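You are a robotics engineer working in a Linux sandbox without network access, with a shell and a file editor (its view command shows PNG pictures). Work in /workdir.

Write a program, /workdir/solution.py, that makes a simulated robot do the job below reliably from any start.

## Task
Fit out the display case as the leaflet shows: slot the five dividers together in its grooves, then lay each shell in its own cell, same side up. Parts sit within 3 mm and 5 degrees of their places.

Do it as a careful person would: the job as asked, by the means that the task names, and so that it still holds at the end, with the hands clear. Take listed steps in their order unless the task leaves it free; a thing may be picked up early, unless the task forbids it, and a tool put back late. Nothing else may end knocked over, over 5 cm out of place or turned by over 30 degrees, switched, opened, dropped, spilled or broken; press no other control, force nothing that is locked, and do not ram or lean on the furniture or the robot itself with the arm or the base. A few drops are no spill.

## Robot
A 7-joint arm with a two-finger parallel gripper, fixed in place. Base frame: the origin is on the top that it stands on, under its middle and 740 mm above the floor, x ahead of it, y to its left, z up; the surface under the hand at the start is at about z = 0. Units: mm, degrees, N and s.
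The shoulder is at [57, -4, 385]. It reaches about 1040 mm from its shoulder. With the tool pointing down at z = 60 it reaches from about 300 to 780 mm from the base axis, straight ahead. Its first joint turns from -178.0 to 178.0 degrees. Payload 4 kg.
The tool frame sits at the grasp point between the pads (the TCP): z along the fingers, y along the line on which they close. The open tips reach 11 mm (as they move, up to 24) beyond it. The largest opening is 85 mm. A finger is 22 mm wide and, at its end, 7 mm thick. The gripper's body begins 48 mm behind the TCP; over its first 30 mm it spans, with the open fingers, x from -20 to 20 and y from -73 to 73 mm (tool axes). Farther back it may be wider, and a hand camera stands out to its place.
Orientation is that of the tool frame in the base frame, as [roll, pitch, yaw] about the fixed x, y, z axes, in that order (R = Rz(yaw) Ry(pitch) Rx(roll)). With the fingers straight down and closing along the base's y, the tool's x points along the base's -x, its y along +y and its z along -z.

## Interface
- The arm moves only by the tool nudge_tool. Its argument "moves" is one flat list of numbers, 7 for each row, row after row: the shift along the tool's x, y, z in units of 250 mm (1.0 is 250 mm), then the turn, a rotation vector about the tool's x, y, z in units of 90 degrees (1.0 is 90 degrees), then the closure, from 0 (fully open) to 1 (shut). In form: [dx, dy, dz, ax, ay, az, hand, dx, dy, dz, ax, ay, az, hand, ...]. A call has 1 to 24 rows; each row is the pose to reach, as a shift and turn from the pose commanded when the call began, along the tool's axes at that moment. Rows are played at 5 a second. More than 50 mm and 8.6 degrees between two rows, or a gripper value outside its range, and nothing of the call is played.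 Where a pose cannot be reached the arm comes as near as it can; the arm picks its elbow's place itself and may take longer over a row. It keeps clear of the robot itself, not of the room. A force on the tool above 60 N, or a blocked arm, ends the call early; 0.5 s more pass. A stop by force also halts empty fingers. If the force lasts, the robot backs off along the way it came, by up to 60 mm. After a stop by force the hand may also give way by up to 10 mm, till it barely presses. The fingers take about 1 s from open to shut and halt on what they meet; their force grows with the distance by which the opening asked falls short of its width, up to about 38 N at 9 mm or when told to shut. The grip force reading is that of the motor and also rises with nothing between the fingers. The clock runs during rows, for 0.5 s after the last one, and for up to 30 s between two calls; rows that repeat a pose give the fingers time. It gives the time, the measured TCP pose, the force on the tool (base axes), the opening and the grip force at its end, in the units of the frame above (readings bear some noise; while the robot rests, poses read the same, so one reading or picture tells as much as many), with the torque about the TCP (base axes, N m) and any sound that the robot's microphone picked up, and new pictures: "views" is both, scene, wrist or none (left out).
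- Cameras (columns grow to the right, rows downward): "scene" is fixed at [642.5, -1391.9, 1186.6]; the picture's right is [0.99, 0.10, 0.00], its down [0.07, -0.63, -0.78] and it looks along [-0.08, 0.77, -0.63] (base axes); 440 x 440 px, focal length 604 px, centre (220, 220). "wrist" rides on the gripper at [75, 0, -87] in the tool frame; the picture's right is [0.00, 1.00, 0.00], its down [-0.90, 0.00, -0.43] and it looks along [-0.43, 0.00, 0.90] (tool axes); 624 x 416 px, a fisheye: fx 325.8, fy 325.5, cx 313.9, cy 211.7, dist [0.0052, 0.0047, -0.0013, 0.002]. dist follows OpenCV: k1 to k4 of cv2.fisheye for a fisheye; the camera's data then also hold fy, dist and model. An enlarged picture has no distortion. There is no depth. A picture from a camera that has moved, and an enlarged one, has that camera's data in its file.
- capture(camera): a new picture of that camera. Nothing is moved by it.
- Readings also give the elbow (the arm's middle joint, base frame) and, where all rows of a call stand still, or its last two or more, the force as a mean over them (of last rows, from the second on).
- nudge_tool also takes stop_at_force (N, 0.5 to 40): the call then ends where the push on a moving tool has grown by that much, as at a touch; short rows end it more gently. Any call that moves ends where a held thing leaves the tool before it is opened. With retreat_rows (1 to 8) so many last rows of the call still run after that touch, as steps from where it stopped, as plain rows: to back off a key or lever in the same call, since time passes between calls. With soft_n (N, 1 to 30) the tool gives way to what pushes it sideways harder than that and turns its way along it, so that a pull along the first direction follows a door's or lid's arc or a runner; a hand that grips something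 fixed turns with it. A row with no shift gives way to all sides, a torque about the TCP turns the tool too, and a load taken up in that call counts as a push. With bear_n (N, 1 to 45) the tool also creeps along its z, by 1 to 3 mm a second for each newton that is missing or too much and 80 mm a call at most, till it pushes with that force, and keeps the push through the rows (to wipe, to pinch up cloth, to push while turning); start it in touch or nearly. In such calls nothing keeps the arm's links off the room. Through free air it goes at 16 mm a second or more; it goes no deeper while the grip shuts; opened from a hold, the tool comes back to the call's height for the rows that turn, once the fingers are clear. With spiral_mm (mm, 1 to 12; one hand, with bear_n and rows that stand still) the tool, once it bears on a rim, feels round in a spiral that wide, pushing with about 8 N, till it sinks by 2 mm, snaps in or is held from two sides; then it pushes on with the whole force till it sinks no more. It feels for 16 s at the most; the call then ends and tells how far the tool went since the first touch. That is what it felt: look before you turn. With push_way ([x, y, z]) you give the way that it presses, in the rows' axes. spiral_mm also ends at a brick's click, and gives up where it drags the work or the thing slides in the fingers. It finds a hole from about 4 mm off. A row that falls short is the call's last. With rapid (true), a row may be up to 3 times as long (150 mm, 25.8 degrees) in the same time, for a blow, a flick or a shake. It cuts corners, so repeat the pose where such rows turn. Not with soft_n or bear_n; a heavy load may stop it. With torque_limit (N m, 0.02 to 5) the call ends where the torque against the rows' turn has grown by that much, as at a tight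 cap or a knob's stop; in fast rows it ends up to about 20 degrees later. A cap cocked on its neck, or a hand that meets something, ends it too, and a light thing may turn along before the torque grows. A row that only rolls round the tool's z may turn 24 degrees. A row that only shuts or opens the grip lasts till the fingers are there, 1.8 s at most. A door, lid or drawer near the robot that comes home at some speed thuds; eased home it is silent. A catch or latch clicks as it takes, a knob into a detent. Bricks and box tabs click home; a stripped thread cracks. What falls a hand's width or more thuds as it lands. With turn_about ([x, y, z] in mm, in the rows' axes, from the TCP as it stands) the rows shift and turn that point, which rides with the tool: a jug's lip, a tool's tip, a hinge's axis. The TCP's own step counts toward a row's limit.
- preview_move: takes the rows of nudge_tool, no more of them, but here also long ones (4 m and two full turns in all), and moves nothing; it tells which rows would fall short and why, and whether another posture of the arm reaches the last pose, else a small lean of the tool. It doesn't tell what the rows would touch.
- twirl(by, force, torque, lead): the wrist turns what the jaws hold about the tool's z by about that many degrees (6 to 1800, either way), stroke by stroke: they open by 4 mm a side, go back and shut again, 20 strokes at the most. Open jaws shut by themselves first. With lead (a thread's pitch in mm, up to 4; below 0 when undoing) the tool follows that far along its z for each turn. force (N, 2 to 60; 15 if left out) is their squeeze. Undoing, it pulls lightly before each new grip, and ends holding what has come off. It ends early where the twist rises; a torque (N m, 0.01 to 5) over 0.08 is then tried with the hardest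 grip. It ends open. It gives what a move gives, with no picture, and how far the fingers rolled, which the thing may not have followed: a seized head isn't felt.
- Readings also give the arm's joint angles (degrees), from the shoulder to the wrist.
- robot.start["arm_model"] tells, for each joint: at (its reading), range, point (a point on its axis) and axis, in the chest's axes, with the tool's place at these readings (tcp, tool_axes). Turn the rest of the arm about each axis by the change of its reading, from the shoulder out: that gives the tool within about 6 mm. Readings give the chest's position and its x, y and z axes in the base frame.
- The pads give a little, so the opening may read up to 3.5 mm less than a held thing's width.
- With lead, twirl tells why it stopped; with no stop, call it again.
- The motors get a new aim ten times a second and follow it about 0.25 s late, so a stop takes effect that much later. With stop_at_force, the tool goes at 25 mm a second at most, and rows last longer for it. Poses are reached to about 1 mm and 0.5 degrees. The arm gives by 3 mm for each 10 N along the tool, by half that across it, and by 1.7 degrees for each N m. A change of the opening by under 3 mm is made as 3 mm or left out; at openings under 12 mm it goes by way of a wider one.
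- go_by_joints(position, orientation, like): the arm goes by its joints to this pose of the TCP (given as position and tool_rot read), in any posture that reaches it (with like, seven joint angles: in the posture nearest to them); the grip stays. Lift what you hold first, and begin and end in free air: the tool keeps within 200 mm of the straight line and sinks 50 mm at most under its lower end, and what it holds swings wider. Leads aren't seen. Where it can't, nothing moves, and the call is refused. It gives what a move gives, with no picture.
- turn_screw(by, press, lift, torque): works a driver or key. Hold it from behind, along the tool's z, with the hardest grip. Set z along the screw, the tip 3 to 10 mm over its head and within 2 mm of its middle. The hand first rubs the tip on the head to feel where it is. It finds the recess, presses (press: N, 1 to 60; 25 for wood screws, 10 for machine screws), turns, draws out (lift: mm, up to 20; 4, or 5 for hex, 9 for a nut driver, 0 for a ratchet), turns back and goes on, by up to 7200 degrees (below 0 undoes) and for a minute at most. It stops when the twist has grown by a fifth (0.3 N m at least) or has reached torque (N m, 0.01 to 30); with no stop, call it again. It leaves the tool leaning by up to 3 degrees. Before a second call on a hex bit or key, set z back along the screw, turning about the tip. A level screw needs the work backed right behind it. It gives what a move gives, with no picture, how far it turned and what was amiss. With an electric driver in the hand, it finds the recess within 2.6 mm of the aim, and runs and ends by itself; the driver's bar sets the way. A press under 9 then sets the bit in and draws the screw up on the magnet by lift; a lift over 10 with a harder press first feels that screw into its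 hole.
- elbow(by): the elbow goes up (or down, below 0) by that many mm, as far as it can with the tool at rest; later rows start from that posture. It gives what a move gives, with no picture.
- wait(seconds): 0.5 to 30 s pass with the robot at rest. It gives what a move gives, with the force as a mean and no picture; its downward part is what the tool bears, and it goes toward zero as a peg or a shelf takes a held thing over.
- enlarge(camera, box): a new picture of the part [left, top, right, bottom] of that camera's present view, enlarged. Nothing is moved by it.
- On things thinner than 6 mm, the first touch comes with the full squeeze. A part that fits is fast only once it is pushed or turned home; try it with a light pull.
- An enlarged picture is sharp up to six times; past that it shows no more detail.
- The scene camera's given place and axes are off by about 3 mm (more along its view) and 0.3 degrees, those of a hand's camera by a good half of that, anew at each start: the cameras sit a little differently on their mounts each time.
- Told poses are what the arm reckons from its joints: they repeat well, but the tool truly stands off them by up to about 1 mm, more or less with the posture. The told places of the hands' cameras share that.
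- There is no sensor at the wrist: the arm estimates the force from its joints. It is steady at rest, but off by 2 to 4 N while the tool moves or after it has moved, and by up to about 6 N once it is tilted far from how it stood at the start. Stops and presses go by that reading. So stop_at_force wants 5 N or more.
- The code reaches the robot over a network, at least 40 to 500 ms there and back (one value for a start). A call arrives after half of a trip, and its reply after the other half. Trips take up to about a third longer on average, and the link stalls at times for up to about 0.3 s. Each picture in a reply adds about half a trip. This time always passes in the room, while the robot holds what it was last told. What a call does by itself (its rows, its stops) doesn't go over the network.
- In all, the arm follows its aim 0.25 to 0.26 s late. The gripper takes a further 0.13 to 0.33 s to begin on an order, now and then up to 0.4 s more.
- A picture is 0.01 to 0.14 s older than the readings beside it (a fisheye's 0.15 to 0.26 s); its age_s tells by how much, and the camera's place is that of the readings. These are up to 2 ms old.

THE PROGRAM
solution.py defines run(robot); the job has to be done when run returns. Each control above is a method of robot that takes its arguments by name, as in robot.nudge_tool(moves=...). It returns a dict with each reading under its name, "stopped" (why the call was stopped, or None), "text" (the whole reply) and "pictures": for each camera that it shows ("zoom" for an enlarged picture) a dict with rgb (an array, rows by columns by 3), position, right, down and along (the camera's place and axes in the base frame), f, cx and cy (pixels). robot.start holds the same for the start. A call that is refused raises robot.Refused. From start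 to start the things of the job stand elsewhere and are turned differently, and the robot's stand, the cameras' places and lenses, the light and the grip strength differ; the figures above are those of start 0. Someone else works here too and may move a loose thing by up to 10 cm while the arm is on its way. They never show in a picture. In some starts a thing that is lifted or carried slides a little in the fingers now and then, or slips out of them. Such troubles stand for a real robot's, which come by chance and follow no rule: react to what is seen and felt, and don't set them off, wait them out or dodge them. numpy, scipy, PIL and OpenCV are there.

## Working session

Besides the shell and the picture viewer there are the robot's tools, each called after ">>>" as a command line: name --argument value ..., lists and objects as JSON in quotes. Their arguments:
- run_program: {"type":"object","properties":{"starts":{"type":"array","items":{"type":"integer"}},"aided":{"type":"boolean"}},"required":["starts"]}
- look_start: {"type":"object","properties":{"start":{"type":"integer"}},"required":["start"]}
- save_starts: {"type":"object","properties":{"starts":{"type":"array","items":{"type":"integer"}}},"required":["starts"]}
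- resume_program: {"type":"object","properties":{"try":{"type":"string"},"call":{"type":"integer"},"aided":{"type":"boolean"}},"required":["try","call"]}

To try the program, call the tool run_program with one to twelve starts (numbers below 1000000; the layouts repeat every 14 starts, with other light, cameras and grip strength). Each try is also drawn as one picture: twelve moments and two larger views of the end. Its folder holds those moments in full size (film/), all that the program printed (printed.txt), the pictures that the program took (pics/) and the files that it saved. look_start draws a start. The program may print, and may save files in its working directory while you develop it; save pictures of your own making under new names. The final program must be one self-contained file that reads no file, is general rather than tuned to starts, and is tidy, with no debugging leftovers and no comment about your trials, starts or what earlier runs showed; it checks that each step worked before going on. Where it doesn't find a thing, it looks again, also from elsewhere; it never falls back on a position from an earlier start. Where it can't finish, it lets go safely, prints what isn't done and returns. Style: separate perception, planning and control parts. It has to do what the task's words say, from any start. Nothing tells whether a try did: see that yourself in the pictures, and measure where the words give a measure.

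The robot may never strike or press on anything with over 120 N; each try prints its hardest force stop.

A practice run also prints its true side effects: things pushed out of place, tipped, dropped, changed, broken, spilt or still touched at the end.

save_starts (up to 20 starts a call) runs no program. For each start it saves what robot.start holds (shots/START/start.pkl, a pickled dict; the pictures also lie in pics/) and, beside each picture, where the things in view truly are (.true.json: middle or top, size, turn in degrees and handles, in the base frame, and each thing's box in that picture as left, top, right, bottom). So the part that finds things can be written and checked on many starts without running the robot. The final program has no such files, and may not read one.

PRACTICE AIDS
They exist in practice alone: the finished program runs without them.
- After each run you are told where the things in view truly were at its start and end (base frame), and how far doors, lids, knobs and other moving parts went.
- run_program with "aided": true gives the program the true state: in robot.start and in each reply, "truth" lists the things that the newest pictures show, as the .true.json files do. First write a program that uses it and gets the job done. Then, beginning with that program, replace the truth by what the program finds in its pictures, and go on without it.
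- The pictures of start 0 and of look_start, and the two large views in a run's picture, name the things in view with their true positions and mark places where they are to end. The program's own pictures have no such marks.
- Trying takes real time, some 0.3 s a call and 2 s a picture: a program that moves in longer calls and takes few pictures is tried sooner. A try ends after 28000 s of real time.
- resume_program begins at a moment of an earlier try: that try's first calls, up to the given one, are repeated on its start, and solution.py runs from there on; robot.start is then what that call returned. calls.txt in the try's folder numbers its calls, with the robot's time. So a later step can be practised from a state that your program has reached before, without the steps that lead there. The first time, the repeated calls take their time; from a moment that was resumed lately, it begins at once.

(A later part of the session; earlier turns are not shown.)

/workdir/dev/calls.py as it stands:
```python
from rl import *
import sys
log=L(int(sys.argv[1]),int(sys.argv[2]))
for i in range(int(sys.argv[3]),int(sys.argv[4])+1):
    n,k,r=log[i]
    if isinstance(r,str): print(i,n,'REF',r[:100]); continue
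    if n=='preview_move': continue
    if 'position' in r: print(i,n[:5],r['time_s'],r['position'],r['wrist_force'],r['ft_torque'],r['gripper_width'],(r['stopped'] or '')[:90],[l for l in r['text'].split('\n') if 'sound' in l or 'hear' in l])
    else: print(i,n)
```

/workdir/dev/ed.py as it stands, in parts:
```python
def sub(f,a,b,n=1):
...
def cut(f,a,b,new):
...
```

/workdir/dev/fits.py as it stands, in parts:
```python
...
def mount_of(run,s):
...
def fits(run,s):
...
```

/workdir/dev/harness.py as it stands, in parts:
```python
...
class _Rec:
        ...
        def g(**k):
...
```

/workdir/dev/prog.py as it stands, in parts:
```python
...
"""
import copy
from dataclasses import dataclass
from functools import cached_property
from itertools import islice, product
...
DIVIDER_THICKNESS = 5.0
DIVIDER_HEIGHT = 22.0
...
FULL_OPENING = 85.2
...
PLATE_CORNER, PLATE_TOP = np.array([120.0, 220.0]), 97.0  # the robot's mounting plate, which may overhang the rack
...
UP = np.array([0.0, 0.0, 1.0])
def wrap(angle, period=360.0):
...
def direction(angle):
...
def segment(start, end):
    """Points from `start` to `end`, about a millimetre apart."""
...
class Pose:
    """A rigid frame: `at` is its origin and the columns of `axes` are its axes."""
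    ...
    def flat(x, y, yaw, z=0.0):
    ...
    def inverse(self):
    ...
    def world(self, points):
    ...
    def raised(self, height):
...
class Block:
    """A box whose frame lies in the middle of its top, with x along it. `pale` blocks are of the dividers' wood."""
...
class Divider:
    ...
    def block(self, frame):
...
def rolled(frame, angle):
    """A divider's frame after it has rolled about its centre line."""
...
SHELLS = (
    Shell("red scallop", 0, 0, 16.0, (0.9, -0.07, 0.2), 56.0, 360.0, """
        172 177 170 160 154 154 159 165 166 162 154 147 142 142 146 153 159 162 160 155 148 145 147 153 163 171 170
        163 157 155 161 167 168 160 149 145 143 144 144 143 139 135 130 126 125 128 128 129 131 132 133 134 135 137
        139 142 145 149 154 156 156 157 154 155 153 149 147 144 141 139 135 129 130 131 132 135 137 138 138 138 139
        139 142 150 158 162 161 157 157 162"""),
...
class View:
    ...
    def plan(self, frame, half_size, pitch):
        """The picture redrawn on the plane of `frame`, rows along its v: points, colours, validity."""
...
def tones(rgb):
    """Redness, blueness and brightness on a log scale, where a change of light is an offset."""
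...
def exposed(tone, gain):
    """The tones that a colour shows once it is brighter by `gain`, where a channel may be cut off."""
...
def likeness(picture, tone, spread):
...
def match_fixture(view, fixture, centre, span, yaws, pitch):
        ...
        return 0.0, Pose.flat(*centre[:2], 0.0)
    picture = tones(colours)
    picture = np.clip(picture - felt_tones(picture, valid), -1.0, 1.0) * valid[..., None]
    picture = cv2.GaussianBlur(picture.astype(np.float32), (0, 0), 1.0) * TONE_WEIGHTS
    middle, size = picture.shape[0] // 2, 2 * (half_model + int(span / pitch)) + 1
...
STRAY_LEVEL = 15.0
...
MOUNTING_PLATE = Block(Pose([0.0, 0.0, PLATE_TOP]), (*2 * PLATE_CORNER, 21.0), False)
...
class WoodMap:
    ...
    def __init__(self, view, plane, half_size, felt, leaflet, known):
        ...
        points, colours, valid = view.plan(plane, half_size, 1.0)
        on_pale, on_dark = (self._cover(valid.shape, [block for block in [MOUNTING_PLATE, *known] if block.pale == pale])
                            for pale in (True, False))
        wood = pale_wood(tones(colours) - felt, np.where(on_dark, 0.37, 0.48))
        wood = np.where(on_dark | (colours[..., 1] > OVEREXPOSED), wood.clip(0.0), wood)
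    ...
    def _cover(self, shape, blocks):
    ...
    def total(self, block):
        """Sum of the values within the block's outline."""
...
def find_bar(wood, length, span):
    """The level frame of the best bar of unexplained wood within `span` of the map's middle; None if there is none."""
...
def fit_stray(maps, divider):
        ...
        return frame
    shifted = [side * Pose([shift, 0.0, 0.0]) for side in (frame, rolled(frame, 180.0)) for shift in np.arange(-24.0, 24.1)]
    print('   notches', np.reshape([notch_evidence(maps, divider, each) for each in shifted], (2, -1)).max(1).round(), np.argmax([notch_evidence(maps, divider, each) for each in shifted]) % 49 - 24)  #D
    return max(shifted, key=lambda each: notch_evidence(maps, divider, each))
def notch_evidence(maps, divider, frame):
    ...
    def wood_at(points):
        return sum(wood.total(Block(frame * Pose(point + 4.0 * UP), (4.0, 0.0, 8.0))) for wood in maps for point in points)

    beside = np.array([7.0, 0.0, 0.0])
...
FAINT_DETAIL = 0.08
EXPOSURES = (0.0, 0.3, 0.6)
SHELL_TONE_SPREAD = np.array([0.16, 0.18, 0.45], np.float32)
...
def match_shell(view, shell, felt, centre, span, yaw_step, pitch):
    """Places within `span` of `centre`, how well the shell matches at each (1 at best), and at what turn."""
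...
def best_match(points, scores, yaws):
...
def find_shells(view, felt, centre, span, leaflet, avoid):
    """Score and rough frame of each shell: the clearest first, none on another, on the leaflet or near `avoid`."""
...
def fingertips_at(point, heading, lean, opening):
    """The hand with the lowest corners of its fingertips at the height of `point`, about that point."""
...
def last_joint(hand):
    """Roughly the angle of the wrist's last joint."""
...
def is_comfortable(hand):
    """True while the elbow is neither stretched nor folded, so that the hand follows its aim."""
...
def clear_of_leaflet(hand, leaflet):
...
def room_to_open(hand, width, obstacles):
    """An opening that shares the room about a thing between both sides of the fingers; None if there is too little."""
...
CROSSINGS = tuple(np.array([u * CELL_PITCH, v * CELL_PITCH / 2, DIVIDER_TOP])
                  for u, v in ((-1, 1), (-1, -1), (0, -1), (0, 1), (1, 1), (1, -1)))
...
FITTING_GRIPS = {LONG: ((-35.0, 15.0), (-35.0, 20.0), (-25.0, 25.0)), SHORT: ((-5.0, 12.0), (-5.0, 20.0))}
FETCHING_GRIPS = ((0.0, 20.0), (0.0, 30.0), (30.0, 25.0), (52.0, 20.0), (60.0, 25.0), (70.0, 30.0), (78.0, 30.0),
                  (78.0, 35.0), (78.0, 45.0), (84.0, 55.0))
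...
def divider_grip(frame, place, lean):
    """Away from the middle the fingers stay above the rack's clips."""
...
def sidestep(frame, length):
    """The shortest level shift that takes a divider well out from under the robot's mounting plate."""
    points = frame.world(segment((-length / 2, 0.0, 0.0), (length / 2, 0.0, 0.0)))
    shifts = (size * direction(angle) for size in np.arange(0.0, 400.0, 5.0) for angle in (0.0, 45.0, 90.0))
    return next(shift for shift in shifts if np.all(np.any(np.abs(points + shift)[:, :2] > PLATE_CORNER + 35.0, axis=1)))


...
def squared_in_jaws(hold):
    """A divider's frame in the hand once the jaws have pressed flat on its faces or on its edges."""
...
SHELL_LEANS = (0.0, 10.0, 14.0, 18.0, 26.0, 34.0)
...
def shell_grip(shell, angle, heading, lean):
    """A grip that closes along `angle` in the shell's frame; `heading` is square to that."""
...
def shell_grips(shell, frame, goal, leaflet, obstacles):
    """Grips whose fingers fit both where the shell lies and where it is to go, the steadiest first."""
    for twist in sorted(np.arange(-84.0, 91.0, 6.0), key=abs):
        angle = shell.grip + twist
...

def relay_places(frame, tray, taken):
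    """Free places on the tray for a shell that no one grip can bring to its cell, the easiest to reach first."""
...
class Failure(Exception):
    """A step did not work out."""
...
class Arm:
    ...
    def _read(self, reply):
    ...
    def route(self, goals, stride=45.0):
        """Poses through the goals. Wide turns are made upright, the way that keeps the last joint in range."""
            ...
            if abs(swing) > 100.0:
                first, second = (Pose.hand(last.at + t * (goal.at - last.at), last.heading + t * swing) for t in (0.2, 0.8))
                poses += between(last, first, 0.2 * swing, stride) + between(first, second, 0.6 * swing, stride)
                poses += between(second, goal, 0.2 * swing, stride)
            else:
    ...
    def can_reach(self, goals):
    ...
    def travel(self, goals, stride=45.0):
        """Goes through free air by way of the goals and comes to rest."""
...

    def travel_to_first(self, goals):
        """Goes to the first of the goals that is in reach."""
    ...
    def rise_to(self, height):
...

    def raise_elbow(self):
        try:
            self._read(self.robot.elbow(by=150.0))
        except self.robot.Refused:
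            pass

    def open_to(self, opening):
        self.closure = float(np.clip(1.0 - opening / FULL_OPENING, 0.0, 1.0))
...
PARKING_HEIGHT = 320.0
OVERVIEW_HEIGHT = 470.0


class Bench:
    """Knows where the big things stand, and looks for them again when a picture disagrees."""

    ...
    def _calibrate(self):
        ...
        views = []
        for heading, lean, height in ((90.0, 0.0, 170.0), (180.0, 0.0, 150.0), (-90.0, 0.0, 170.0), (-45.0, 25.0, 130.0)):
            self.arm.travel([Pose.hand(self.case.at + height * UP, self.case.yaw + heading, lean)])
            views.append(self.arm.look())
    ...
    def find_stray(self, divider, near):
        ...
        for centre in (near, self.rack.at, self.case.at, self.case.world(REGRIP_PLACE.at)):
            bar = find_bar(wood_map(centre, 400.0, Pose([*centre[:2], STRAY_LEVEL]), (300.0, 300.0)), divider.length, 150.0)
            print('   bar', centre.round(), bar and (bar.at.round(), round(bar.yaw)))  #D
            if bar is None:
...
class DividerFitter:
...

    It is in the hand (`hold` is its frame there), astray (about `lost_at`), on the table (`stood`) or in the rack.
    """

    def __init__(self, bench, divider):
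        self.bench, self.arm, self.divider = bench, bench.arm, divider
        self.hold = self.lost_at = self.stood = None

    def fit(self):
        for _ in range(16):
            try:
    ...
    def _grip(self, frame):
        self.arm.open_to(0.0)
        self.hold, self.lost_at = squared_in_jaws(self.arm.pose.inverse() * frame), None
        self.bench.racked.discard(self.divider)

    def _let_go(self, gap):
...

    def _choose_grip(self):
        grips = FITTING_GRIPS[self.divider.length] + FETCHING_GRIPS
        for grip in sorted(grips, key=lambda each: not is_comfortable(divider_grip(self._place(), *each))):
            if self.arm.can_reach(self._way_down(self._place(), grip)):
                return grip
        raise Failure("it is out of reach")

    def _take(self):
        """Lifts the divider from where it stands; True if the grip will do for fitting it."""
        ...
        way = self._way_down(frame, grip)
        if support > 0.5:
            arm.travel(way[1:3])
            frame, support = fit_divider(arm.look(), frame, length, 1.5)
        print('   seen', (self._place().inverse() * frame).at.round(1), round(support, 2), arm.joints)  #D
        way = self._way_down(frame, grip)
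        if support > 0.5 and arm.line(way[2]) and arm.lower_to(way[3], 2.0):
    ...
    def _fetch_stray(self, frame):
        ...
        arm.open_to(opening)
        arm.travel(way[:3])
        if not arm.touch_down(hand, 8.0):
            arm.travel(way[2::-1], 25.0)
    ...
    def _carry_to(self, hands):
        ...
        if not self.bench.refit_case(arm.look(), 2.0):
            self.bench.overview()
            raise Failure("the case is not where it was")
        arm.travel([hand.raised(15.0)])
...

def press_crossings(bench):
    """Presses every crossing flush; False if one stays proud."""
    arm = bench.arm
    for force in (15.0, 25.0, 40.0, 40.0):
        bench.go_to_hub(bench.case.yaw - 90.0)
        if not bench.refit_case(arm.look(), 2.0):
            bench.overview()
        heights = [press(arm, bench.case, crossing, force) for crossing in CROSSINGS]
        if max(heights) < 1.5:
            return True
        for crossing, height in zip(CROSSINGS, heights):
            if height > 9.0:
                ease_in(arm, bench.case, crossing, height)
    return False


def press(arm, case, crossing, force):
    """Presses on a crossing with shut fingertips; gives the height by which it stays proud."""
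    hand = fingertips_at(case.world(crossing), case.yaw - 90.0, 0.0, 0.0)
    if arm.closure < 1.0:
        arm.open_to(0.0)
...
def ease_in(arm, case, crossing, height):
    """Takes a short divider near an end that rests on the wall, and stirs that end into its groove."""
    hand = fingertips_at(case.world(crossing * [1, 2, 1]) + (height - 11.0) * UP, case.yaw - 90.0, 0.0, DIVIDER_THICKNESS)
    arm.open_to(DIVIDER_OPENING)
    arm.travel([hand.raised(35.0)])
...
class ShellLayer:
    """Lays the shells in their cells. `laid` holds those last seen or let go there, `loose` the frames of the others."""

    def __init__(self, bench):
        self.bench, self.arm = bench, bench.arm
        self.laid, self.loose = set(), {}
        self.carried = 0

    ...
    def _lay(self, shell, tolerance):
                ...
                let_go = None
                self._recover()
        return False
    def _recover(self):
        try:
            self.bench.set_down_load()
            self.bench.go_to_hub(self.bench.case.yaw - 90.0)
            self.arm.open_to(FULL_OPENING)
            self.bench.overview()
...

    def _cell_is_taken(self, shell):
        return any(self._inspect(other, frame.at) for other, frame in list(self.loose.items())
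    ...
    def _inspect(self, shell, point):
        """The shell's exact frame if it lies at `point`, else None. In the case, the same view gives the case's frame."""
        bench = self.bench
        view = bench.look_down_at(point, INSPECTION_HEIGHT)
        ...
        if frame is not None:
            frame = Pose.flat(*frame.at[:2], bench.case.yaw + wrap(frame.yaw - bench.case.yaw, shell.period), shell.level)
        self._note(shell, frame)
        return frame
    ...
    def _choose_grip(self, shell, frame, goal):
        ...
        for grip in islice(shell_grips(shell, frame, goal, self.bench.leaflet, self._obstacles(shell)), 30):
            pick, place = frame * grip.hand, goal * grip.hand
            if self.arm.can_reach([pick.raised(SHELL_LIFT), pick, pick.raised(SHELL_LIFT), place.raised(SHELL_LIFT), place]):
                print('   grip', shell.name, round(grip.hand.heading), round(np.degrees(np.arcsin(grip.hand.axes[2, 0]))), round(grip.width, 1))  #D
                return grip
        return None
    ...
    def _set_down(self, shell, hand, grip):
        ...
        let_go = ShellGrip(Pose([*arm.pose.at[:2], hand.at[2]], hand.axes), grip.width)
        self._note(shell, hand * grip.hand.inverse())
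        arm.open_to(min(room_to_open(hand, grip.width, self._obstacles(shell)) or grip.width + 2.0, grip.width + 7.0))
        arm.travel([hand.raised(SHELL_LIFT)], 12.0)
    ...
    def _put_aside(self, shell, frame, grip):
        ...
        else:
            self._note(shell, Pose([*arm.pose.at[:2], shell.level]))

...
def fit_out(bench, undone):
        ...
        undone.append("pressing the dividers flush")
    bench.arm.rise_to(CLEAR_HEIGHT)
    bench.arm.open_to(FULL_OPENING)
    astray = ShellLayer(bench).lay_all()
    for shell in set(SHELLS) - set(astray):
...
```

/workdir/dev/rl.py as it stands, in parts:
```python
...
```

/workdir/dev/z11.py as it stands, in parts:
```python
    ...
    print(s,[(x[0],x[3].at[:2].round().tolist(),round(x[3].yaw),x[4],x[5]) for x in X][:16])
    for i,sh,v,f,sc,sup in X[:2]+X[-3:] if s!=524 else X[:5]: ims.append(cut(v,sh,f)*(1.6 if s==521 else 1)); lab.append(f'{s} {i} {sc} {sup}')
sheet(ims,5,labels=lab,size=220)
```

View /workdir/pics/m.png

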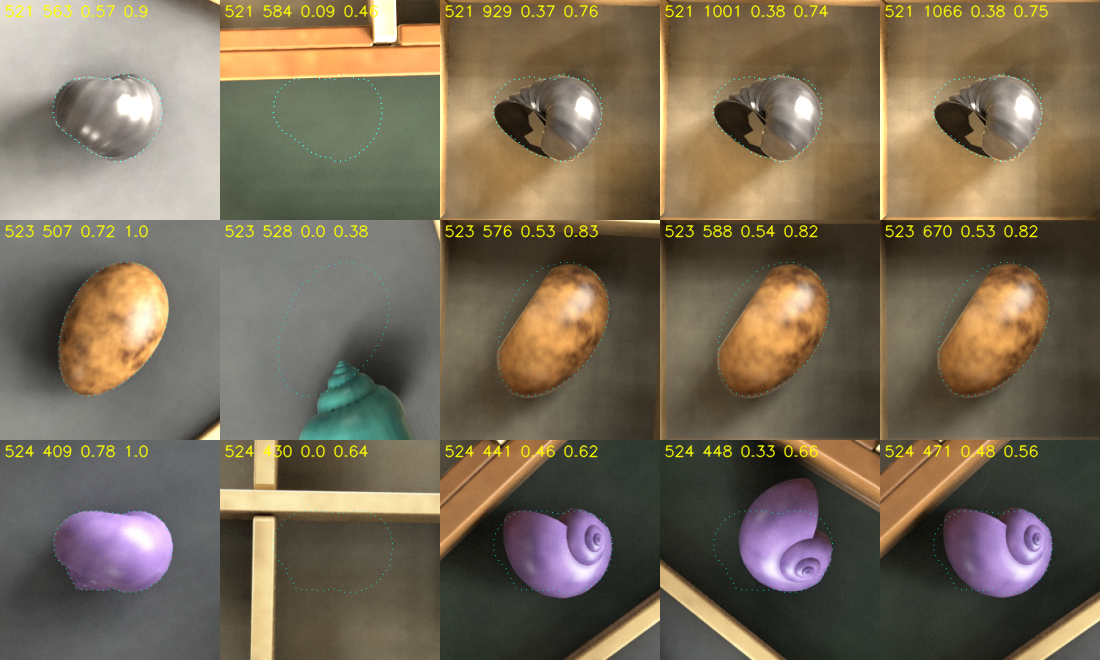

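```bash
cd /workdir/dev; sed -n '/\[191 /,/\[225 /p' ../runs/034_start506/out.txt | cut -c1-200 | head -30; grep -n "\[18[0-9] \|\[19[0-9] " ../runs/034_start506/out.txt | cut -c1-200; python3 calls.py 34 506 190 203 | cut -c1-330; grep -c "STOP REACH" ../runs/0{2[4-9],3*}_*/out.txt | grep -v ":0"
```

```text
66:[182 233s]    entered True 0.18402181565761566 [-0.5  0.  12.2] [ 0.9 -1.1  0.8]
67:[183 235s]    DOWN 0.0 [0.33 0.34 0.1 ] [-2.6 -2.1 19. ] [ 82.3  70.   57.2  99.8 -57.8  56.1 -94.2]
68:[186 239s]    seated 1.0 [0.   0.53 0.08]
69:[189 250s]    parked [ 39.   18.4  -1.2 100.9   0.5  60.7  47.5]
70:[195 256s] DIVIDER right short divider (52.0, 20.0) [ 0. 40.  0.]
71:[197 259s]    rack [-0.46  0.48] -0.38 0.78
72:[198 260s]   STOP REACH [133.5 232.   74.2] [134.  219.5  72.3] [ 36.6  48.4 -21.1 134.9   0.4  11.4 127.9]
73:[198 260s] right short divider: the arm stopped on its way
74:[199 261s]   STOP REACH [133.7 232.2  74.6] [133.5 232.  100. ] [ 36.8  48.3 -21.1 134.8   0.3  11.5 127.8]
190 nudge 253.0 [370.5, 242.3, 149.7] [1.3, 0.7, -0.5] [-0.15, 0.06, 0.12] 14.8  []
191 elbow 254.4 [370.6, 242.3, 149.9] [1.9, 0.9, -1.2] [-0.13, 0.2, 0.02] 14.8  []
192 nudge 256.1 [370.6, 242.3, 149.9] [2.0, 0.9, -1.2] [-0.13, 0.21, 0.01] 18.0  []
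196 nudge 258.6 [135.0, 258.9, 124.0] [1.9, -2.2, -0.3] [0.3, 0.22, -0.09] 18.0  []
197 capture
198 nudge 260.1 [133.5, 232.0, 74.2] [1.6, 0.4, -0.6] [-0.06, 0.25, 0.0] 18.0  []
199 nudge 260.9 [133.7, 232.2, 74.6] [1.7, 0.2, -0.7] [-0.02, 0.26, -0.02] 18.0  []
200 nudge 261.8 [133.7, 232.2, 74.6] [1.6, 0.4, -0.7] [-0.05, 0.25, -0.01] 18.0  []
201 go_by 266.7 [372.0, 262.1, 320.4] [1.8, 0.0, -0.9] [-0.11, 0.12, 0.01] 18.0  []
202 nudge 269.9 [370.4, 242.1, 149.4] [2.5, -0.7, 0.2] [0.08, 0.28, 0.13] 18.0  []
203 elbow 271.2 [370.4, 242.2, 149.7] [2.9, -1.3, -0.8] [0.1, 0.4, 0.04] 18.0  []
../runs/027_start412/out.txt:1
../runs/034_start506/out.txt:3
```

```bash
cd /workdir/dev; python3 - <<'EOF'
from rl import *
log=L(34,506)
for i in (193,194,195,198,199,200,201):
    n,k,r=log[i]; print(i,n,(r if isinstance(r,str) else r['text'])[:700].replace('\n',' | ')); print()
EOF
sed -n '/\[201 /,/\[24[0-9] /p' ../runs/034_start506/out.txt | cut -c1-200 | head -12; grep -B4 -A4 "STOP REACH" ../runs/027_start412/out.txt | cut -c1-200
```

```text
193 preview_move would fall short: row 9, 10, 11 (row 9: the arm would meet the robot's body; short by 10.0 mm and 0.0 degrees; no clear posture reaches the last pose from here)

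194 preview_move would fall short: row 9, 10 (row 9: the arm would meet the robot's body; short by 40.0 mm and 0.0 degrees; no clear posture reaches the last pose from here; it does with the tool turned by [-20.0, 21.0, 9.0] degrees about the base axes)

195 preview_move every row is in reach

198 nudge_tool time_s: 260.1 | position: [133.5, 232.0, 74.2] | tool_rot: [180.0, -20.0, -179.0] | wrist_force: [1.6, 0.4, -0.6] | ft_torque: [-0.06, 0.25, 0.0] | gripper_width: 18.0 | gripper_force: 0.0 | joint angles: [36.6, 48.4, -21.1, 134.9, 0.4, 11.4, 127.9] | elbow: [315.1, 182.0, 666.0] | out of reach, approached as far as the arm can: row 3 (row 3: the arm would meet the robot's body; short by 13.0 mm and 0.0 degrees) | joints allow a turn about the tool's z of: [0.0, -100.0] | chest position: [-0.1, 0.0, 384.9] | chest axes: [[1.0, 0.0, 0.0], [0.0, 1.0, 0.0], [0.0, 0.0, 1.0]]

199 nudge_tool time_s: 260.9 | position: [133.7, 232.2, 74.6] | tool_rot: [-179.9, -19.9, -179.0] | wrist_force: [1.7, 0.2, -0.7] | ft_torque: [-0.02, 0.26, -0.02] | gripper_width: 18.0 | gripper_force: 0.0 | joint angles: [36.8, 48.3, -21.1, 134.8, 0.3, 11.5, 127.8] | elbow: [314.0, 183.0, 665.9] | out of reach, approached as far as the arm can: row 1 (row 1: the arm would meet the robot's body; short by 13.0 mm and 0.0 degrees) | joints allow a turn about the tool's z of: [0.0, -100.0] | chest position: [-0.1, 0.0, 384.9] | chest axes: [[1.0, 0.0, 0.0], [0.0, 1.0, 0.0], [0.0, 0.0, 1.0]]

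200 nudge_tool time_s: 261.8 | position: [133.7, 232.2, 74.6] | tool_rot: [-179.9, -19.9, -179.0] | wrist_force: [1.6, 0.4, -0.7] | ft_torque: [-0.05, 0.25, -0.01] | gripper_width: 18.0 | gripper_force: 0.0 | joint angles: [36.8, 48.3, -21.1, 134.8, 0.3, 11.5, 127.8] | elbow: [314.0, 183.0, 665.9] | out of reach, approached as far as the arm can: row 1 (row 1: the arm would meet the robot's body; short by 25.0 mm and 0.0 degrees) | joints allow a turn about the tool's z of: [0.0, -100.0] | chest position: [-0.1, 0.0, 384.9] | chest axes: [[1.0, 0.0, 0.0], [0.0, 1.0, 0.0], [0.0, 0.0, 1.0]]

201 go_by_joints time_s: 266.7 | position: [372.0, 262.1, 320.4] | tool_rot: [-180.0, 0.0, 87.7] | wrist_force: [1.8, 0.0, -0.9] | ft_torque: [-0.11, 0.12, 0.01] | gripper_width: 18.0 | gripper_force: 0.2 | joint angles: [39.0, 18.5, -1.1, 100.8, 0.3, 60.7, 47.5] | elbow: [167.0, 79.9, 784.2] | chest position: [-0.1, 0.0, 384.9] | chest axes: [[1.0, 0.0, 0.0], [0.0, 1.0, 0.0], [0.0, 0.0, 1.0]]

[201 267s]    parked [ 39.   18.5  -1.1 100.8   0.3  60.7  47.5]
[208 272s] DIVIDER right short divider (60.0, 25.0) [ 0. 40.  0.]
[210 275s]    rack [-0.05  0.39] 0.0 0.54
[212 277s]    seen [ 0.  -0.4  0. ] 0.99 [ 29.1  51.2 -22.7 132.   -0.2  17.1 134.6]
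[221 289s]    case [0.47 1.64] 0.08 0.81
[223 292s]   STOP stopped in row 6: the force on the tool changed by as much as was asked; the commanded pose now lies on the ro [436.5 114.4  35.8] [436.4 114.3  29.7] [  4.1  61.9 -13.1  89.9   6.2 
[224 293s]    rested [0.1 0.1 0.1] [1.7 0.8 0.2]
[231 300s] DIVIDER right short divider (-5.0, 12.0) [0. 0. 0.]
[235 304s]    seen [-0. -0.  0.] 1.0 [  9.   48.7 -11.4 117.8  10.9  26.  150.2]
[243 321s]    case [-0.45 -1.22] -0.12 0.9
[175 286s]    parked [ 35.2  18.2  -2.5 101.3   0.7  60.7  59.2]
[183 293s] DIVIDER right short divider (78.0, 30.0) [ 0. 40.  0.]
[185 298s]    rack [-1.59 -0.55] 0.1 0.83
[187 300s]    seen [0.  0.6 0. ] 1.0 [ 26.8  53.8 -23.5 127.8  -3.   23.6 140.1]
[189 304s]   STOP REACH [123.9 225.4  47.3] [121.5 225.   44.2] [ 29.2  58.3 -23.  129.3  -2.6  17.4 139.2]
[197 325s]    parked [ 34.7  18.   -3.3 101.7   1.1  60.2  58.9]
[201 333s]    case [-0.22 -0.8 ] 0.21 0.76
[203 337s]   STOP stopped in row 6: the force on the tool changed by as much as was asked; the commanded pose now lies on the ro [488.7 112.7  36.6] [488.7 112.6  30.7] [  4.7  69.9 -16.4  70.   12.3 
[204 338s]    rested [ 0.1  0.1 -0.1] [-0.9 -1.6  2.4]
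```

```bash
cd /workdir/dev; python3 - <<'EOF'
from ed import *
sub('10_head.py','import copy\n','import copy\nfrom contextlib import suppress\n')
cut('50_arm.py','    def raise_elbow','    def open_to','''    def raise_elbow(self):
        with suppress(self.robot.Refused):
            self._read(self.robot.elbow(by=150.0))

''')
sub('50_arm.py','''    def travel_to_first''','''    def venture(self, goals):
        """Travels into a tight place; False if it didn't get there and has come back the same way."""
        poses = [self.aim] + self.route(goals)
        try:
            self.travel(goals)
        except Failure:
            passed = max(1, np.argmin([np.linalg.norm(pose.at - self.pose.at) for pose in poses]))
            self.travel(poses[:passed][::-1])
            return False
        return True

    def travel_to_first''')
sub('70_dividers.py','''        self.hold = self.lost_at = self.stood = None

    def fit''','''        self.hold = self.lost_at = self.stood = None
        self.blocked = set()

    def fit''')
sub('70_dividers.py','''    It is in the hand (`hold` is its frame there), astray (about `lost_at`), on the table (`stood`) or in the rack.
''','''    It is in the hand (`hold` is its frame there), astray (about `lost_at`), on the table (`stood`) or in the rack.
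    `blocked` holds the grips to which the arm did not get through.
''')
cut('70_dividers.py','    def _choose_grip','    def _take','''    def _choose_grip(self):
        grips, place = FITTING_GRIPS[self.divider.length] + FETCHING_GRIPS, self._place()
        for grip in sorted(grips, key=lambda g: (g in self.blocked, not is_comfortable(divider_grip(place, *g)))):
            if self.arm.can_reach(self._way_down(place, grip)):
                return grip
        raise Failure("it is out of reach")

''')
sub('70_dividers.py','''        if support > 0.5:
            arm.travel(way[1:3])
            frame''','''        if support > 0.5:
            if not arm.venture(way[1:3]):
                self.blocked.add(grip)
                raise Failure("the arm can't get down to it")
            frame''')
sub('70_dividers.py','''        self.hold, self.lost_at = squared_in_jaws(self.arm.pose.inverse() * frame), None
''','''        self.hold, self.lost_at = squared_in_jaws(self.arm.pose.inverse() * frame), None
        self.blocked.clear()
''')
sub('70_dividers.py','''        arm.travel(way[:3])
        if not arm.touch_down(hand, 8.0):''','''        if not arm.venture(way[:3]):
            raise Failure("the arm can't get down to it")
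        if not arm.touch_down(hand, 8.0):''')
cut('70_dividers.py','def press_crossings','def press(','''def press_crossings(bench):
    """Presses every crossing flush; False if one stays proud."""
    arm = bench.arm
    for force in (15.0, 25.0, 40.0, 40.0):
        try:
            bench.go_to_hub(bench.case.yaw - 90.0)
            if not bench.refit_case(arm.look(), 2.0):
                bench.overview()
            heights = [press(arm, bench.case, crossing, force) for crossing in CROSSINGS]
            if max(heights) < 1.5:
                return True
            for crossing, height in zip(CROSSINGS, heights):
                if height > 9.0:
                    ease_in(arm, bench.case, crossing, height)
        except Failure as failure:
            print(f"pressing the crossings: {failure}")
    return False


''')
sub('70_dividers.py','''    hand = fingertips_at(case.world(crossing * [1, 2, 1]) + (height - 11.0) * UP, case.yaw - 90.0, 0.0, DIVIDER_THICKNESS)
''','''    near_end = case.world(crossing * [1, 2, 1]) + (height - DIVIDER_HEIGHT / 2) * UP
    hand = fingertips_at(near_end, case.yaw - 90.0, 0.0, DIVIDER_THICKNESS)
''')
# shells
sub('80_shells.py','''        self.bench.overview()
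        for tolerance''','''        self._start_afresh()
        for tolerance''')
sub('80_shells.py','_recover','_start_afresh',0)
sub('90_run.py','''    bench.arm.rise_to(CLEAR_HEIGHT)
    bench.arm.open_to(FULL_OPENING)
''','')
sub('90_run.py','''        bench.set_down_load()
        bench.arm.rise_to(PARKING_HEIGHT)
''','''        with suppress(robot.Refused):
            bench.set_down_load()
            bench.arm.rise_to(PARKING_HEIGHT)
''')
EOF
python3 build.py; awk 'length>120 && !/#D$/ {print FILENAME": "FNR": "length}' ../src/*.py; python3 -m pyflakes prog.py 2>&1 | head
```

```text
../src/27_stray.py: 26: 121
../src/27_stray.py: 91: 124
../src/27_stray.py: 99: 123
../src/28_shell.py: 23: 121
../src/40_plan.py: 107: 121
../src/40_plan.py: 215: 122
../src/40_plan.py: 217: 125
../src/50_arm.py: 82: 124
../src/60_bench.py: 89: 122
../src/60_bench.py: 126: 124
../src/80_shells.py: 17: 121
../src/80_shells.py: 90: 122
../src/80_shells.py: 97: 122
../src/80_shells.py: 135: 125
python3.13: No module named pyflakes
```

```bash
cd /workdir/runs; python3 - <<'EOF'
import re,glob,collections,numpy as np
T=collections.defaultdict(list);C=collections.defaultdict(list)
for f in glob.glob('02[4-9]_*/out.txt')+glob.glob('03[0-4]_*/out.txt'):
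    L=open(f).read().splitlines()
    for i,l in enumerate(L):
        m=re.match(r'\[(\d+) \d+s\]\s+fit (\w+ \w+) \[(.*)\] (\S+) (\S+) (\S+)',l)
        if m and float(m[5])>.25 and float(m[6])>.68:
            (C if i+1<len(L) and 'SHELL' in L[i+1] else T)[m[2]].append((float(m[5]),float(m[6])))
for k in T:
    t=np.array(T[k]);c=np.array(C[k]); print(f'{k:18s} tray n={len(t)} sup {np.sort(t[:,1])[:3]} med {np.median(t[:,1])} score {t[:,0].min()} | cell n={len(c)} sup {np.sort(c[:,1])[:3]} med {np.median(c[:,1])} score {c[:,0].min()}')
EOF
```

```text
red scallop        tray n=27 sup [0.96 0.96 0.97] med 0.99 score 0.46 | cell n=55 sup [0.96 0.96 0.96] med 0.98 score 0.26
white cockle       tray n=26 sup [0.98 0.99 0.99] med 1.0 score 0.63 | cell n=58 sup [0.94 0.94 0.95] med 1.0 score 0.46
blue mussel        tray n=29 sup [0.97 0.97 0.97] med 1.0 score 0.47 | cell n=59 sup [0.76 0.77 0.79] med 0.96 score 0.34
yellow clam        tray n=26 sup [1. 1. 1.] med 1.0 score 0.28 | cell n=64 sup [0.97 0.97 0.97] med 1.0 score 0.28
orange whelk       tray n=40 sup [0.91 0.92 0.93] med 0.95 score 0.34 | cell n=62 sup [0.82 0.83 0.83] med 0.89 score 0.34
violet snail       tray n=28 sup [1. 1. 1.] med 1.0 score 0.49 | cell n=58 sup [0.77 0.83 0.83] med 0.97 score 0.34
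cream turret       tray n=26 sup [1. 1. 1.] med 1.0 score 0.38 | cell n=59 sup [0.94 0.94 0.94] med 0.98 score 0.33
black periwinkle   tray n=26 sup [0.82 0.83 0.85] med 0.88 score 0.42 | cell n=55 sup [0.88 0.88 0.89] med 0.92 score 0.42
green urchin       tray n=27 sup [1. 1. 1.] med 1.0 score 0.49 | cell n=67 sup [0.9  0.91 0.91] med 0.96 score 0.3
tiger cowrie       tray n=26 sup [1. 1. 1.] med 1.0 score 0.48 | cell n=74 sup [0.88 0.91 0.93] med 0.98 score 0.31
pink conch         tray n=26 sup [0.97 0.99 1.  ] med 1.0 score 0.33 | cell n=57 sup [0.95 0.97 0.98] med 0.99 score 0.26
teal turban        tray n=26 sup [0.96 0.96 0.96] med 0.975 score 0.5 | cell n=57 sup [0.75 0.76 0.77] med 0.89 score 0.36
```

```bash
cd /workdir/runs; python3 - <<'EOF'
import re,glob,collections,numpy as np
for f in sorted(glob.glob('02[4-9]_*/out.txt')+glob.glob('03[0-5]_*/out.txt')):
    L=open(f).read().splitlines(); o=[]
    for i,l in enumerate(L):
        m=re.match(r'\[(\d+) \d+s\]\s+fit (\w+ \w+) \[(.*)\] (\S+) (\S+) (\S+)',l)
        if m and (float(m[5])<.33 or float(m[6])<=.68): o.append(f'{m[1]}:{m[2].split()[1][:4]} {m[5]}/{m[6]}')
    if o: print(f[:12],'; '.join(o[:14]))
EOF
```

```text
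024_start401 361:clam 0.29/0.97; 532:conc 0.27/0.98; 569:clam 0.32/0.98; 597:conc 0.26/0.98
024_start402 362:clam 0.28/1.0; 521:conc 0.23/0.99; 532:conc 0.24/0.98; 561:conc 0.21/0.99; 584:conc 0.19/0.98; 607:conc 0.23/0.97; 630:conc 0.2/0.99; 680:clam 0.23/1.0; 691:clam 0.24/1.0; 720:clam 0.29/1.0; 754:conc 0.23/0.96; 777:conc 0.22/0.96; 800:conc 0.22/0.97; 823:conc 0.21/0.97
024_start403 519:urch 0.0/0.14
024_start405 469:whel 0.0/0.0; 649:conc 0.25/1.0; 660:conc 0.28/1.0; 672:conc 0.28/0.99; 737:conc 0.32/1.0
024_start406 517:conc 0.29/0.98; 542:scal 0.26/0.98; 554:clam 0.3/0.97
024_start407 317:muss 0.0/0.04; 378:clam 0.31/0.97; 531:urch 0.31/0.94; 564:cowr 0.32/0.95; 597:conc 0.26/1.0; 622:scal 0.27/0.99; 634:clam 0.29/0.99; 662:conc 0.25/1.0; 673:conc 0.26/1.0
024_start408 362:scal 0.2/0.98; 422:clam 0.28/1.0; 507:snai 0.0/0.0; 598:urch 0.3/0.97; 655:cowr 0.31/0.98; 688:conc 0.29/0.98; 700:conc 0.29/0.98; 737:scal 0.21/0.98
024_start409 272:scal 0.29/0.98; 506:conc 0.3/1.0; 531:scal 0.27/0.98; 571:conc 0.28/0.98
024_start410 579:conc 0.07/0.09; 607:conc 0.31/0.98; 632:scal 0.24/0.97; 643:scal 0.28/0.97; 683:conc 0.32/0.98
027_start402 361:whel 0.0/0.24
027_start413 419:whel 0.0/0.17
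034_start503 311:scal 0.06/0.39
034_start504 563:scal 0.26/0.98
034_start506 432:snai 0.0/0.05; 626:scal 0.27/0.96
034_start508 456:peri 0.0/0.01
034_start510 351:muss 0.05/0.21
035_start521 584:peri 0.09/0.46; 595:peri 0.38/0.64; 599:peri 0.27/0.37; 606:peri 0.35/0.52; 629:peri 0.38/0.49; 633:peri 0.28/0.32; 640:peri 0.4/0.66; 644:peri 0.14/0.53; 651:peri 0.26/0.41; 668:peri 0.4/0.66; 672:peri 0.35/0.48; 695:peri 0.39/0.56; 699:peri 0.28/0.35; 749:urch 0.01/0.46
035_start522 434:peri 0.01/0.08
035_start523 528:cowr 0.0/0.38
035_start524 430:snai 0.0/0.64; 441:snai 0.46/0.62; 448:snai 0.33/0.66; 471:snai 0.48/0.56; 494:snai 0.48/0.59; 517:snai 0.48/0.58; 540:snai 0.47/0.57; 733:snai 0.45/0.63; 756:snai 0.46/0.62; 779:snai 0.45/0.64; 802:snai 0.44/0.54; 825:snai 0.45/0.61; 848:snai 0.45/0.58
```

```bash
cd /workdir/runs; python3 - <<'EOF'
import re,glob,collections,numpy as np
S=collections.defaultdict(list)
for f in sorted(glob.glob('02[5-9]_*/out.txt')+glob.glob('03[0-5]_*/out.txt')):
    l=[x for x in open(f) if ' search ' in x]
    if l:
        for n,v in re.findall(r'([a-z]+) (\d\.\d\d)',l[0]): S[n].append(float(v))
for n,v in S.items(): print(n,np.sort(v)[:4],np.median(v))
EOF
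cd ../dev; cat > z12.py <<'EOF'
from fits import *
import prog
ims=[];lab=[]
for s in (504,506,501):
    F,felt=fits(34,s)
    for i,sh,v,f,sc,sup in [x for x in F if 'scal' in x[1].name]:
        c=v.plan(f,(6,6),.4)[1]; t=np.median(tones(c).reshape(-1,3),0)-felt
        r=[]
        for E in ((0,.3,.6),(-.4,0,.3,.6)):
            prog.EXPOSURES=E; r.append(round(best_match(*match_shell(v,sh,felt,f.at,3,3.,.4))[0],2))
        print(s,i,sc,t.round(2),felt.round(2),r); ims.append(cut(v,sh,f)); lab.append(f'{s} {i} {sc}')
sheet(ims,5,labels=lab,size=160)
EOF
python3 z12.py
```

```text
cockle [0.61 0.65 0.65 0.66] 0.71
urchin [0.65 0.67 0.68 0.7 ] 0.75
snail [0.64 0.67 0.68 0.69] 0.75
conch [0.51 0.68 0.71 0.72] 0.77
cowrie [0.52 0.54 0.55 0.57] 0.6
turret [0.54 0.55 0.55 0.56] 0.64
periwinkle [0.42 0.53 0.54 0.54] 0.58
mussel [0.6  0.6  0.6  0.61] 0.63
turban [0.5  0.51 0.51 0.55] 0.59
whelk [0.38 0.4  0.42 0.42] 0.44
scallop [0.46 0.47 0.47 0.48] 0.6
clam [0.45 0.45 0.47 0.53] 0.67
504 276 0.68 [ 0.84 -0.08  0.53] [-0.09 -0.16  4.45] [0.68, 0.69]
504 294 0.46 [ 0.9  -0.09 -0.04] [-0.09 -0.16  4.45] [0.5, 0.69]
504 563 0.26 [ 0.91 -0.09 -0.22] [-0.09 -0.16  4.45] [0.33, 0.62]
506 308 0.72 [ 0.9  -0.08  0.56] [-0.09 -0.16  4.23] [0.72, 0.72]
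506 326 0.42 [ 0.89 -0.08 -0.03] [-0.09 -0.16  4.23] [0.46, 0.65]
506 626 0.27 [ 0.89 -0.09 -0.11] [-0.09 -0.16  4.23] [0.4, 0.63]
501 317 0.64 [ 0.89 -0.08  0.86] [-0.15 -0.15  4.07] [0.64, 0.64]
501 335 0.61 [ 0.91 -0.09  0.3 ] [-0.15 -0.15  4.07] [0.61, 0.64]
501 643 0.55 [ 0.91 -0.1   0.16] [-0.15 -0.15  4.07] [0.56, 0.63]
```

```bash
cd /workdir/dev; cat > t_exp.py <<'EOF'
from fits import *
import prog,collections
from multiprocessing import Pool
OLD,NEW=(0,.3,.6),(-.4,0,.3,.6)
def one(a):
    run,s=a; F,felt=fits(run,s); res=[]
    for i,sh,v,f,sc,sup in F:
        if sc<0.45:
            r=[]
            for E in (OLD,NEW):
                prog.EXPOSURES=E; r.append(best_match(*match_shell(v,sh,felt,f.at,9,3.,.4)))
            res.append((sh.name,s,i,sup,r[0][0],r[1][0],np.linalg.norm(r[0][1].at-r[1][1].at),wrap(r[0][1].yaw-r[1][1].yaw)))
    log=L(run,s); M=mount_of(run,s); W=[]
    for l in open(f'/workdir/runs/{run:03d}_start{s}/out.txt'):
        m=re.match(r'\[(\d+) \d+s\]\s+search \[(.*)\]',l)
        if m:
            v=view(log,int(m[1]),M); c=np.array(m[2].split(),float); r=[]
            for E in (OLD,NEW):
                prog.EXPOSURES=E; r.append(find_shells(v,felt,c,160.,Pose([0,5000,0]),np.array([[9e3,9e3,0]])))
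            W.append((s,int(m[1]),[(sh.name[-6:],round(r[0][sh][0],2),round(r[1][sh][0],2),round(np.linalg.norm(r[0][sh][1].at-r[1][sh][1].at))) for sh in SHELLS if np.linalg.norm(r[0][sh][1].at-r[1][sh][1].at)>2 and r[1][sh][0]>.3]))
    return res,W
if __name__=='__main__':
    with Pool(2) as p: R=p.map(one,[(34,s) for s in range(501,513)]+[(24,s) for s in (401,402,406,407,408,410)])
    A=sum((r[0] for r in R),[])
    for sh in SHELLS:
        r=[x for x in A if x[0]==sh.name and x[3]>.68]
        if r: print(sh.name,len(r),'old',round(min(x[4] for x in r),2),'new',round(min(x[5] for x in r),2),'shift',round(max(x[6] for x in r),1),'yaw',round(max(abs(x[7]) for x in r),1))
    print([(x[0],x[3],round(x[4],2),round(x[5],2)) for x in A if x[3]<=.68])
    for r in R:
        for w in r[1]:
            if w[2]: print(w)
EOF
time python3 t_exp.py
```

```text
Still running in the background as job /tmp/bash_jobs.1000/b30495ba16e9 (pid 9824).
```

```bash
ps aux | grep t_exp | head; cat /tmp/bash_jobs.1000/b30495ba16e9/std*
```

```text
agent    10162  0.0  0.0   4320  2624 ?        S    12:20   0:00 grep t_exp
```

```bash
cat /tmp/bash_jobs.1000/b30495ba16e9/std* | cut -c1-260 | head -50
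```

```text
real	29m43.925s
user	33m38.641s
sys	0m22.066s
red scallop 15 old 0.33 new 0.62 shift 0.0 yaw 0.0
blue mussel 10 old 0.44 new 0.54 shift 0.4 yaw 0.0
yellow clam 21 old 0.48 new 0.48 shift 0.4 yaw 3.0
orange whelk 11 old 0.46 new 0.47 shift 0.0 yaw 0.0
violet snail 4 old 0.5 new 0.64 shift 0.0 yaw 0.0
cream turret 11 old 0.56 new 0.65 shift 0.0 yaw 0.0
black periwinkle 5 old 0.5 new 0.56 shift 0.0 yaw 0.0
green urchin 17 old 0.45 new 0.51 shift 0.0 yaw 0.0
tiger cowrie 14 old 0.51 new 0.6 shift 0.0 yaw 0.0
pink conch 26 old 0.57 new 0.68 shift 0.4 yaw 0.0
teal turban 5 old 0.5 new 0.52 shift 0.0 yaw 0.0
[('red scallop', 0.39, 0.23, 0.23), ('violet snail', 0.05, 0.0, 0.0), ('black periwinkle', 0.01, 0.0, 0.0), ('blue mussel', 0.21, 0.17, 0.19), ('blue mussel', 0.04, 0.01, 0.01), ('violet snail', 0.0, 0.0, 0.0), ('pink conch', 0.09, 0.17, 0.17)]
(508, 463, [('cockle', 0.34, 0.35, 35)])
(402, 544, [('winkle', 0.34, 0.39, 3)])
(402, 544, [('winkle', 0.34, 0.39, 3)])
(402, 554, [('turret', 0.49, 0.56, 51)])
(402, 554, [('turret', 0.49, 0.56, 51)])
(402, 577, [('turret', 0.49, 0.56, 54)])
(402, 577, [('turret', 0.49, 0.56, 54)])
(402, 584, [('turret', 0.41, 0.46, 15)])
(402, 590, [('turret', 0.65, 0.66, 17)])
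(402, 590, [('turret', 0.65, 0.66, 17)])
(402, 607, [('turret', 0.42, 0.47, 17)])
(402, 623, [('turret', 0.5, 0.57, 54)])
(402, 623, [('turret', 0.5, 0.57, 54)])
(402, 687, [('cockle', 0.42, 0.45, 198)])
(402, 747, [('turret', 0.48, 0.57, 21), ('cowrie', 0.47, 0.47, 7)])
(402, 747, [('turret', 0.48, 0.57, 21), ('cowrie', 0.47, 0.47, 7)])
(402, 750, [('turban', 0.47, 0.5, 6)])
(402, 770, [('turret', 0.47, 0.54, 55)])
(402, 770, [('turret', 0.47, 0.54, 55)])
(402, 783, [('turret', 0.62, 0.65, 19)])
(402, 783, [('turret', 0.62, 0.65, 19)])
(402, 800, [('turret', 0.42, 0.47, 17)])
(402, 806, [('turret', 0.64, 0.64, 17)])
(402, 806, [('turret', 0.64, 0.64, 17)])
(402, 842, [('turban', 0.47, 0.5, 6)])
(402, 852, [(' conch', 0.61, 0.66, 3)])
(402, 852, [(' conch', 0.61, 0.66, 3)])
(402, 862, [('turret', 0.5, 0.55, 18)])
(402, 862, [('turret', 0.5, 0.55, 18)])
(402, 871, [('turret', 0.62, 0.63, 80), (' conch', 0.61, 0.67, 2)])
(402, 871, [('turret', 0.62, 0.63, 80), (' conch', 0.61, 0.67, 2)])
(408, 340, [('winkle', 0.55, 0.64, 3)])
(408, 369, [('winkle', 0.32, 0.32, 220)])
(408, 418, [('winkle', 0.54, 0.66, 5)])
```

```bash
cd /workdir/dev; python3 - <<'EOF'
from ed import *
sub('28_shell.py','EXPOSURES = (0.0, 0.3, 0.6)','EXPOSURES = (-0.4, 0.0, 0.3, 0.6)')
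sub('28_shell.py','''    picture = tones(colours)
    own = np.max([likeness(picture, exposed(felt + shell.tones, gain), SHELL_TONE_SPREAD) for gain in EXPOSURES], axis=0)
''','''    picture, looks = tones(colours), [exposed(felt + shell.tones, gain) for gain in EXPOSURES]
    own = np.max([likeness(picture, look, SHELL_TONE_SPREAD) for look in looks], axis=0)
''')
sub('27_stray.py','''        on_pale, on_dark = (self._cover(valid.shape, [block for block in [MOUNTING_PLATE, *known] if block.pale == pale])
                            for pale in (True, False))
''','''        on_pale = self._cover(valid.shape, [block for block in known if block.pale])
        on_dark = self._cover(valid.shape, [MOUNTING_PLATE] + [block for block in known if not block.pale])
''')
sub('27_stray.py','''    shifted = [side * Pose([shift, 0.0, 0.0]) for side in (frame, rolled(frame, 180.0)) for shift in np.arange(-24.0, 24.1)]
''','''    shifted = [side * Pose([shift, 0.0, 0.0]) for side in (frame, rolled(frame, 180.0)) for shift in range(-24, 25)]
''')
sub('27_stray.py','''        return sum(wood.total(Block(frame * Pose(point + 4.0 * UP), (4.0, 0.0, 8.0))) for wood in maps for point in points)
''','''        patches = [Block(frame * Pose(point + 4.0 * UP), (4.0, 0.0, 8.0)) for point in points]
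        return sum(wood.total(patch) for wood, patch in product(maps, patches))
''')
sub('40_plan.py','''    points = frame.world(segment((-length / 2, 0.0, 0.0), (length / 2, 0.0, 0.0)))
    shifts = (size * direction(angle) for size in np.arange(0.0, 400.0, 5.0) for angle in (0.0, 45.0, 90.0))
    return next(shift for shift in shifts if np.all(np.any(np.abs(points + shift)[:, :2] > PLATE_CORNER + 35.0, axis=1)))
''','''    points = frame.world(segment((-length / 2, 0.0, 0.0), (length / 2, 0.0, 0.0)))
    shifts = (size * direction(angle) for size in np.arange(0.0, 800.0, 5.0) for angle in (0.0, 45.0, 90.0))
    return next(shift for shift in shifts if (np.abs(points + shift)[:, :2] > PLATE_CORNER + 35.0).any(axis=1).all())
''')
cut('40_plan.py','    for twist in sorted(np.arange(-84.0','def relay_places','''    def fits(hand, width):
        return is_comfortable(hand) and clear_of_leaflet(hand, leaflet) and room_to_open(hand, width, obstacles)

    for twist, lean in product(sorted(np.arange(-84.0, 91.0, 6.0), key=abs), SHELL_LEANS):
        angle = shell.grip + twist
        grips = [shell_grip(shell, angle, angle + side, signed) for side in (-90.0, 90.0) for signed in {lean, -lean}]
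        for grip in sorted(grips, key=lambda g: max(abs(last_joint(end * g.hand)) for end in (frame, goal))):
            if fits(frame * grip.hand, grip.width) and fits(goal * grip.hand, grip.width):
                yield grip


''')
sub('50_arm.py','''                first, second = (Pose.hand(last.at + t * (goal.at - last.at), last.heading + t * swing) for t in (0.2, 0.8))
''','''                first, second = (Pose.hand(last.at + t * (goal.at - last.at), last.heading + t * swing)
                                 for t in (0.2, 0.8))
''')
sub('60_bench.py','''        for heading, lean, height in ((90.0, 0.0, 170.0), (180.0, 0.0, 150.0), (-90.0, 0.0, 170.0), (-45.0, 25.0, 130.0)):
''','''        for heading, lean, height in CALIBRATION_VIEWS:
''')
sub('60_bench.py','''OVERVIEW_HEIGHT = 470.0
''','''OVERVIEW_HEIGHT = 470.0

# Heading against the case, lean and height of the hand.
CALIBRATION_VIEWS = ((90.0, 0.0, 170.0), (180.0, 0.0, 150.0), (-90.0, 0.0, 170.0), (-45.0, 25.0, 130.0))
''')
sub('60_bench.py','''            bar = find_bar(wood_map(centre, 400.0, Pose([*centre[:2], STRAY_LEVEL]), (300.0, 300.0)), divider.length, 150.0)
''','''            wide = wood_map(centre, 400.0, Pose([*centre[:2], STRAY_LEVEL]), (300.0, 300.0))
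            bar = find_bar(wide, divider.length, 150.0)
''')
sub('80_shells.py','''    """Lays the shells in their cells. `laid` holds those last seen or let go there, `loose` the frames of the others."""
''','''    """Lays the shells in their cells.

    `laid` holds those last seen or let go there, `loose` the frames of the others.
    `yaws` keeps track of how each is turned, since one that looks the same from several sides doesn't show it.
    """
''')
sub('80_shells.py','''        self.laid, self.loose = set(), {}
''','''        self.laid, self.loose, self.yaws = set(), {}, {}
''')
sub('80_shells.py','''        """The shell's exact frame if it lies at `point`, else None. In the case, the same view gives the case's frame."""
''','''        """The shell's exact frame if it lies at `point`, else None. In the case, the view also gives the case's."""
''')
sub('80_shells.py','''            frame = Pose.flat(*frame.at[:2], bench.case.yaw + wrap(frame.yaw - bench.case.yaw, shell.period), shell.level)
''','''            known = self.yaws.get(shell, bench.case.yaw)
            self.yaws[shell] = known + wrap(frame.yaw - known, shell.period)
            frame = Pose.flat(*frame.at[:2], self.yaws[shell], shell.level)
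''')
sub('80_shells.py','''            pick, place = frame * grip.hand, goal * grip.hand
            if self.arm.can_reach([pick.raised(SHELL_LIFT), pick, pick.raised(SHELL_LIFT), place.raised(SHELL_LIFT), place]):
''','''            pick, place = frame * grip.hand, goal * grip.hand
            above = pick.raised(SHELL_LIFT)
            if self.arm.can_reach([above, pick, above, place.raised(SHELL_LIFT), place]):
''')
sub('80_shells.py','''        self._note(shell, hand * grip.hand.inverse())
        arm.open_to(min''','''        self._note_let_go(shell, hand * grip.hand.inverse())
        arm.open_to(min''')
sub('80_shells.py','''            self._note(shell, Pose([*arm.pose.at[:2], shell.level]))''','''            self._note_let_go(shell, arm.pose * grip.hand.inverse())''')
sub('80_shells.py','''    def _cell_is_taken''','''    def _note_let_go(self, shell, frame):
        self.yaws[shell] = frame.yaw
        self._note(shell, Pose.flat(*frame.at[:2], frame.yaw, shell.level))

    def _cell_is_taken''')
EOF
python3 build.py harness; awk 'length>120 && !/#D$/ {print FILENAME": "FNR": "length}' ../src/*.py; python3 - <<'EOF'
import ast,re
t=''.join(l for l in open('/workdir/dev/prog.py') if not l.rstrip().endswith('#D'))
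m=ast.parse(t); names=set()
for n in ast.walk(m):
    if isinstance(n,(ast.FunctionDef,ast.ClassDef)): names.add(n.name)
for n in m.body:
    if isinstance(n,ast.Assign):
        for x in ast.walk(n.targets[0]):
            if isinstance(x,ast.Name): names.add(x.id)
    if isinstance(n,(ast.Import,ast.ImportFrom)):
        for a in n.names: names.add(a.asname or a.name)
print([n for n in names if len(re.findall(r'\b'+n+r'\b',t))<2]); print(len(t.splitlines()))
EOF
```

```text
['__mul__']
2083
```

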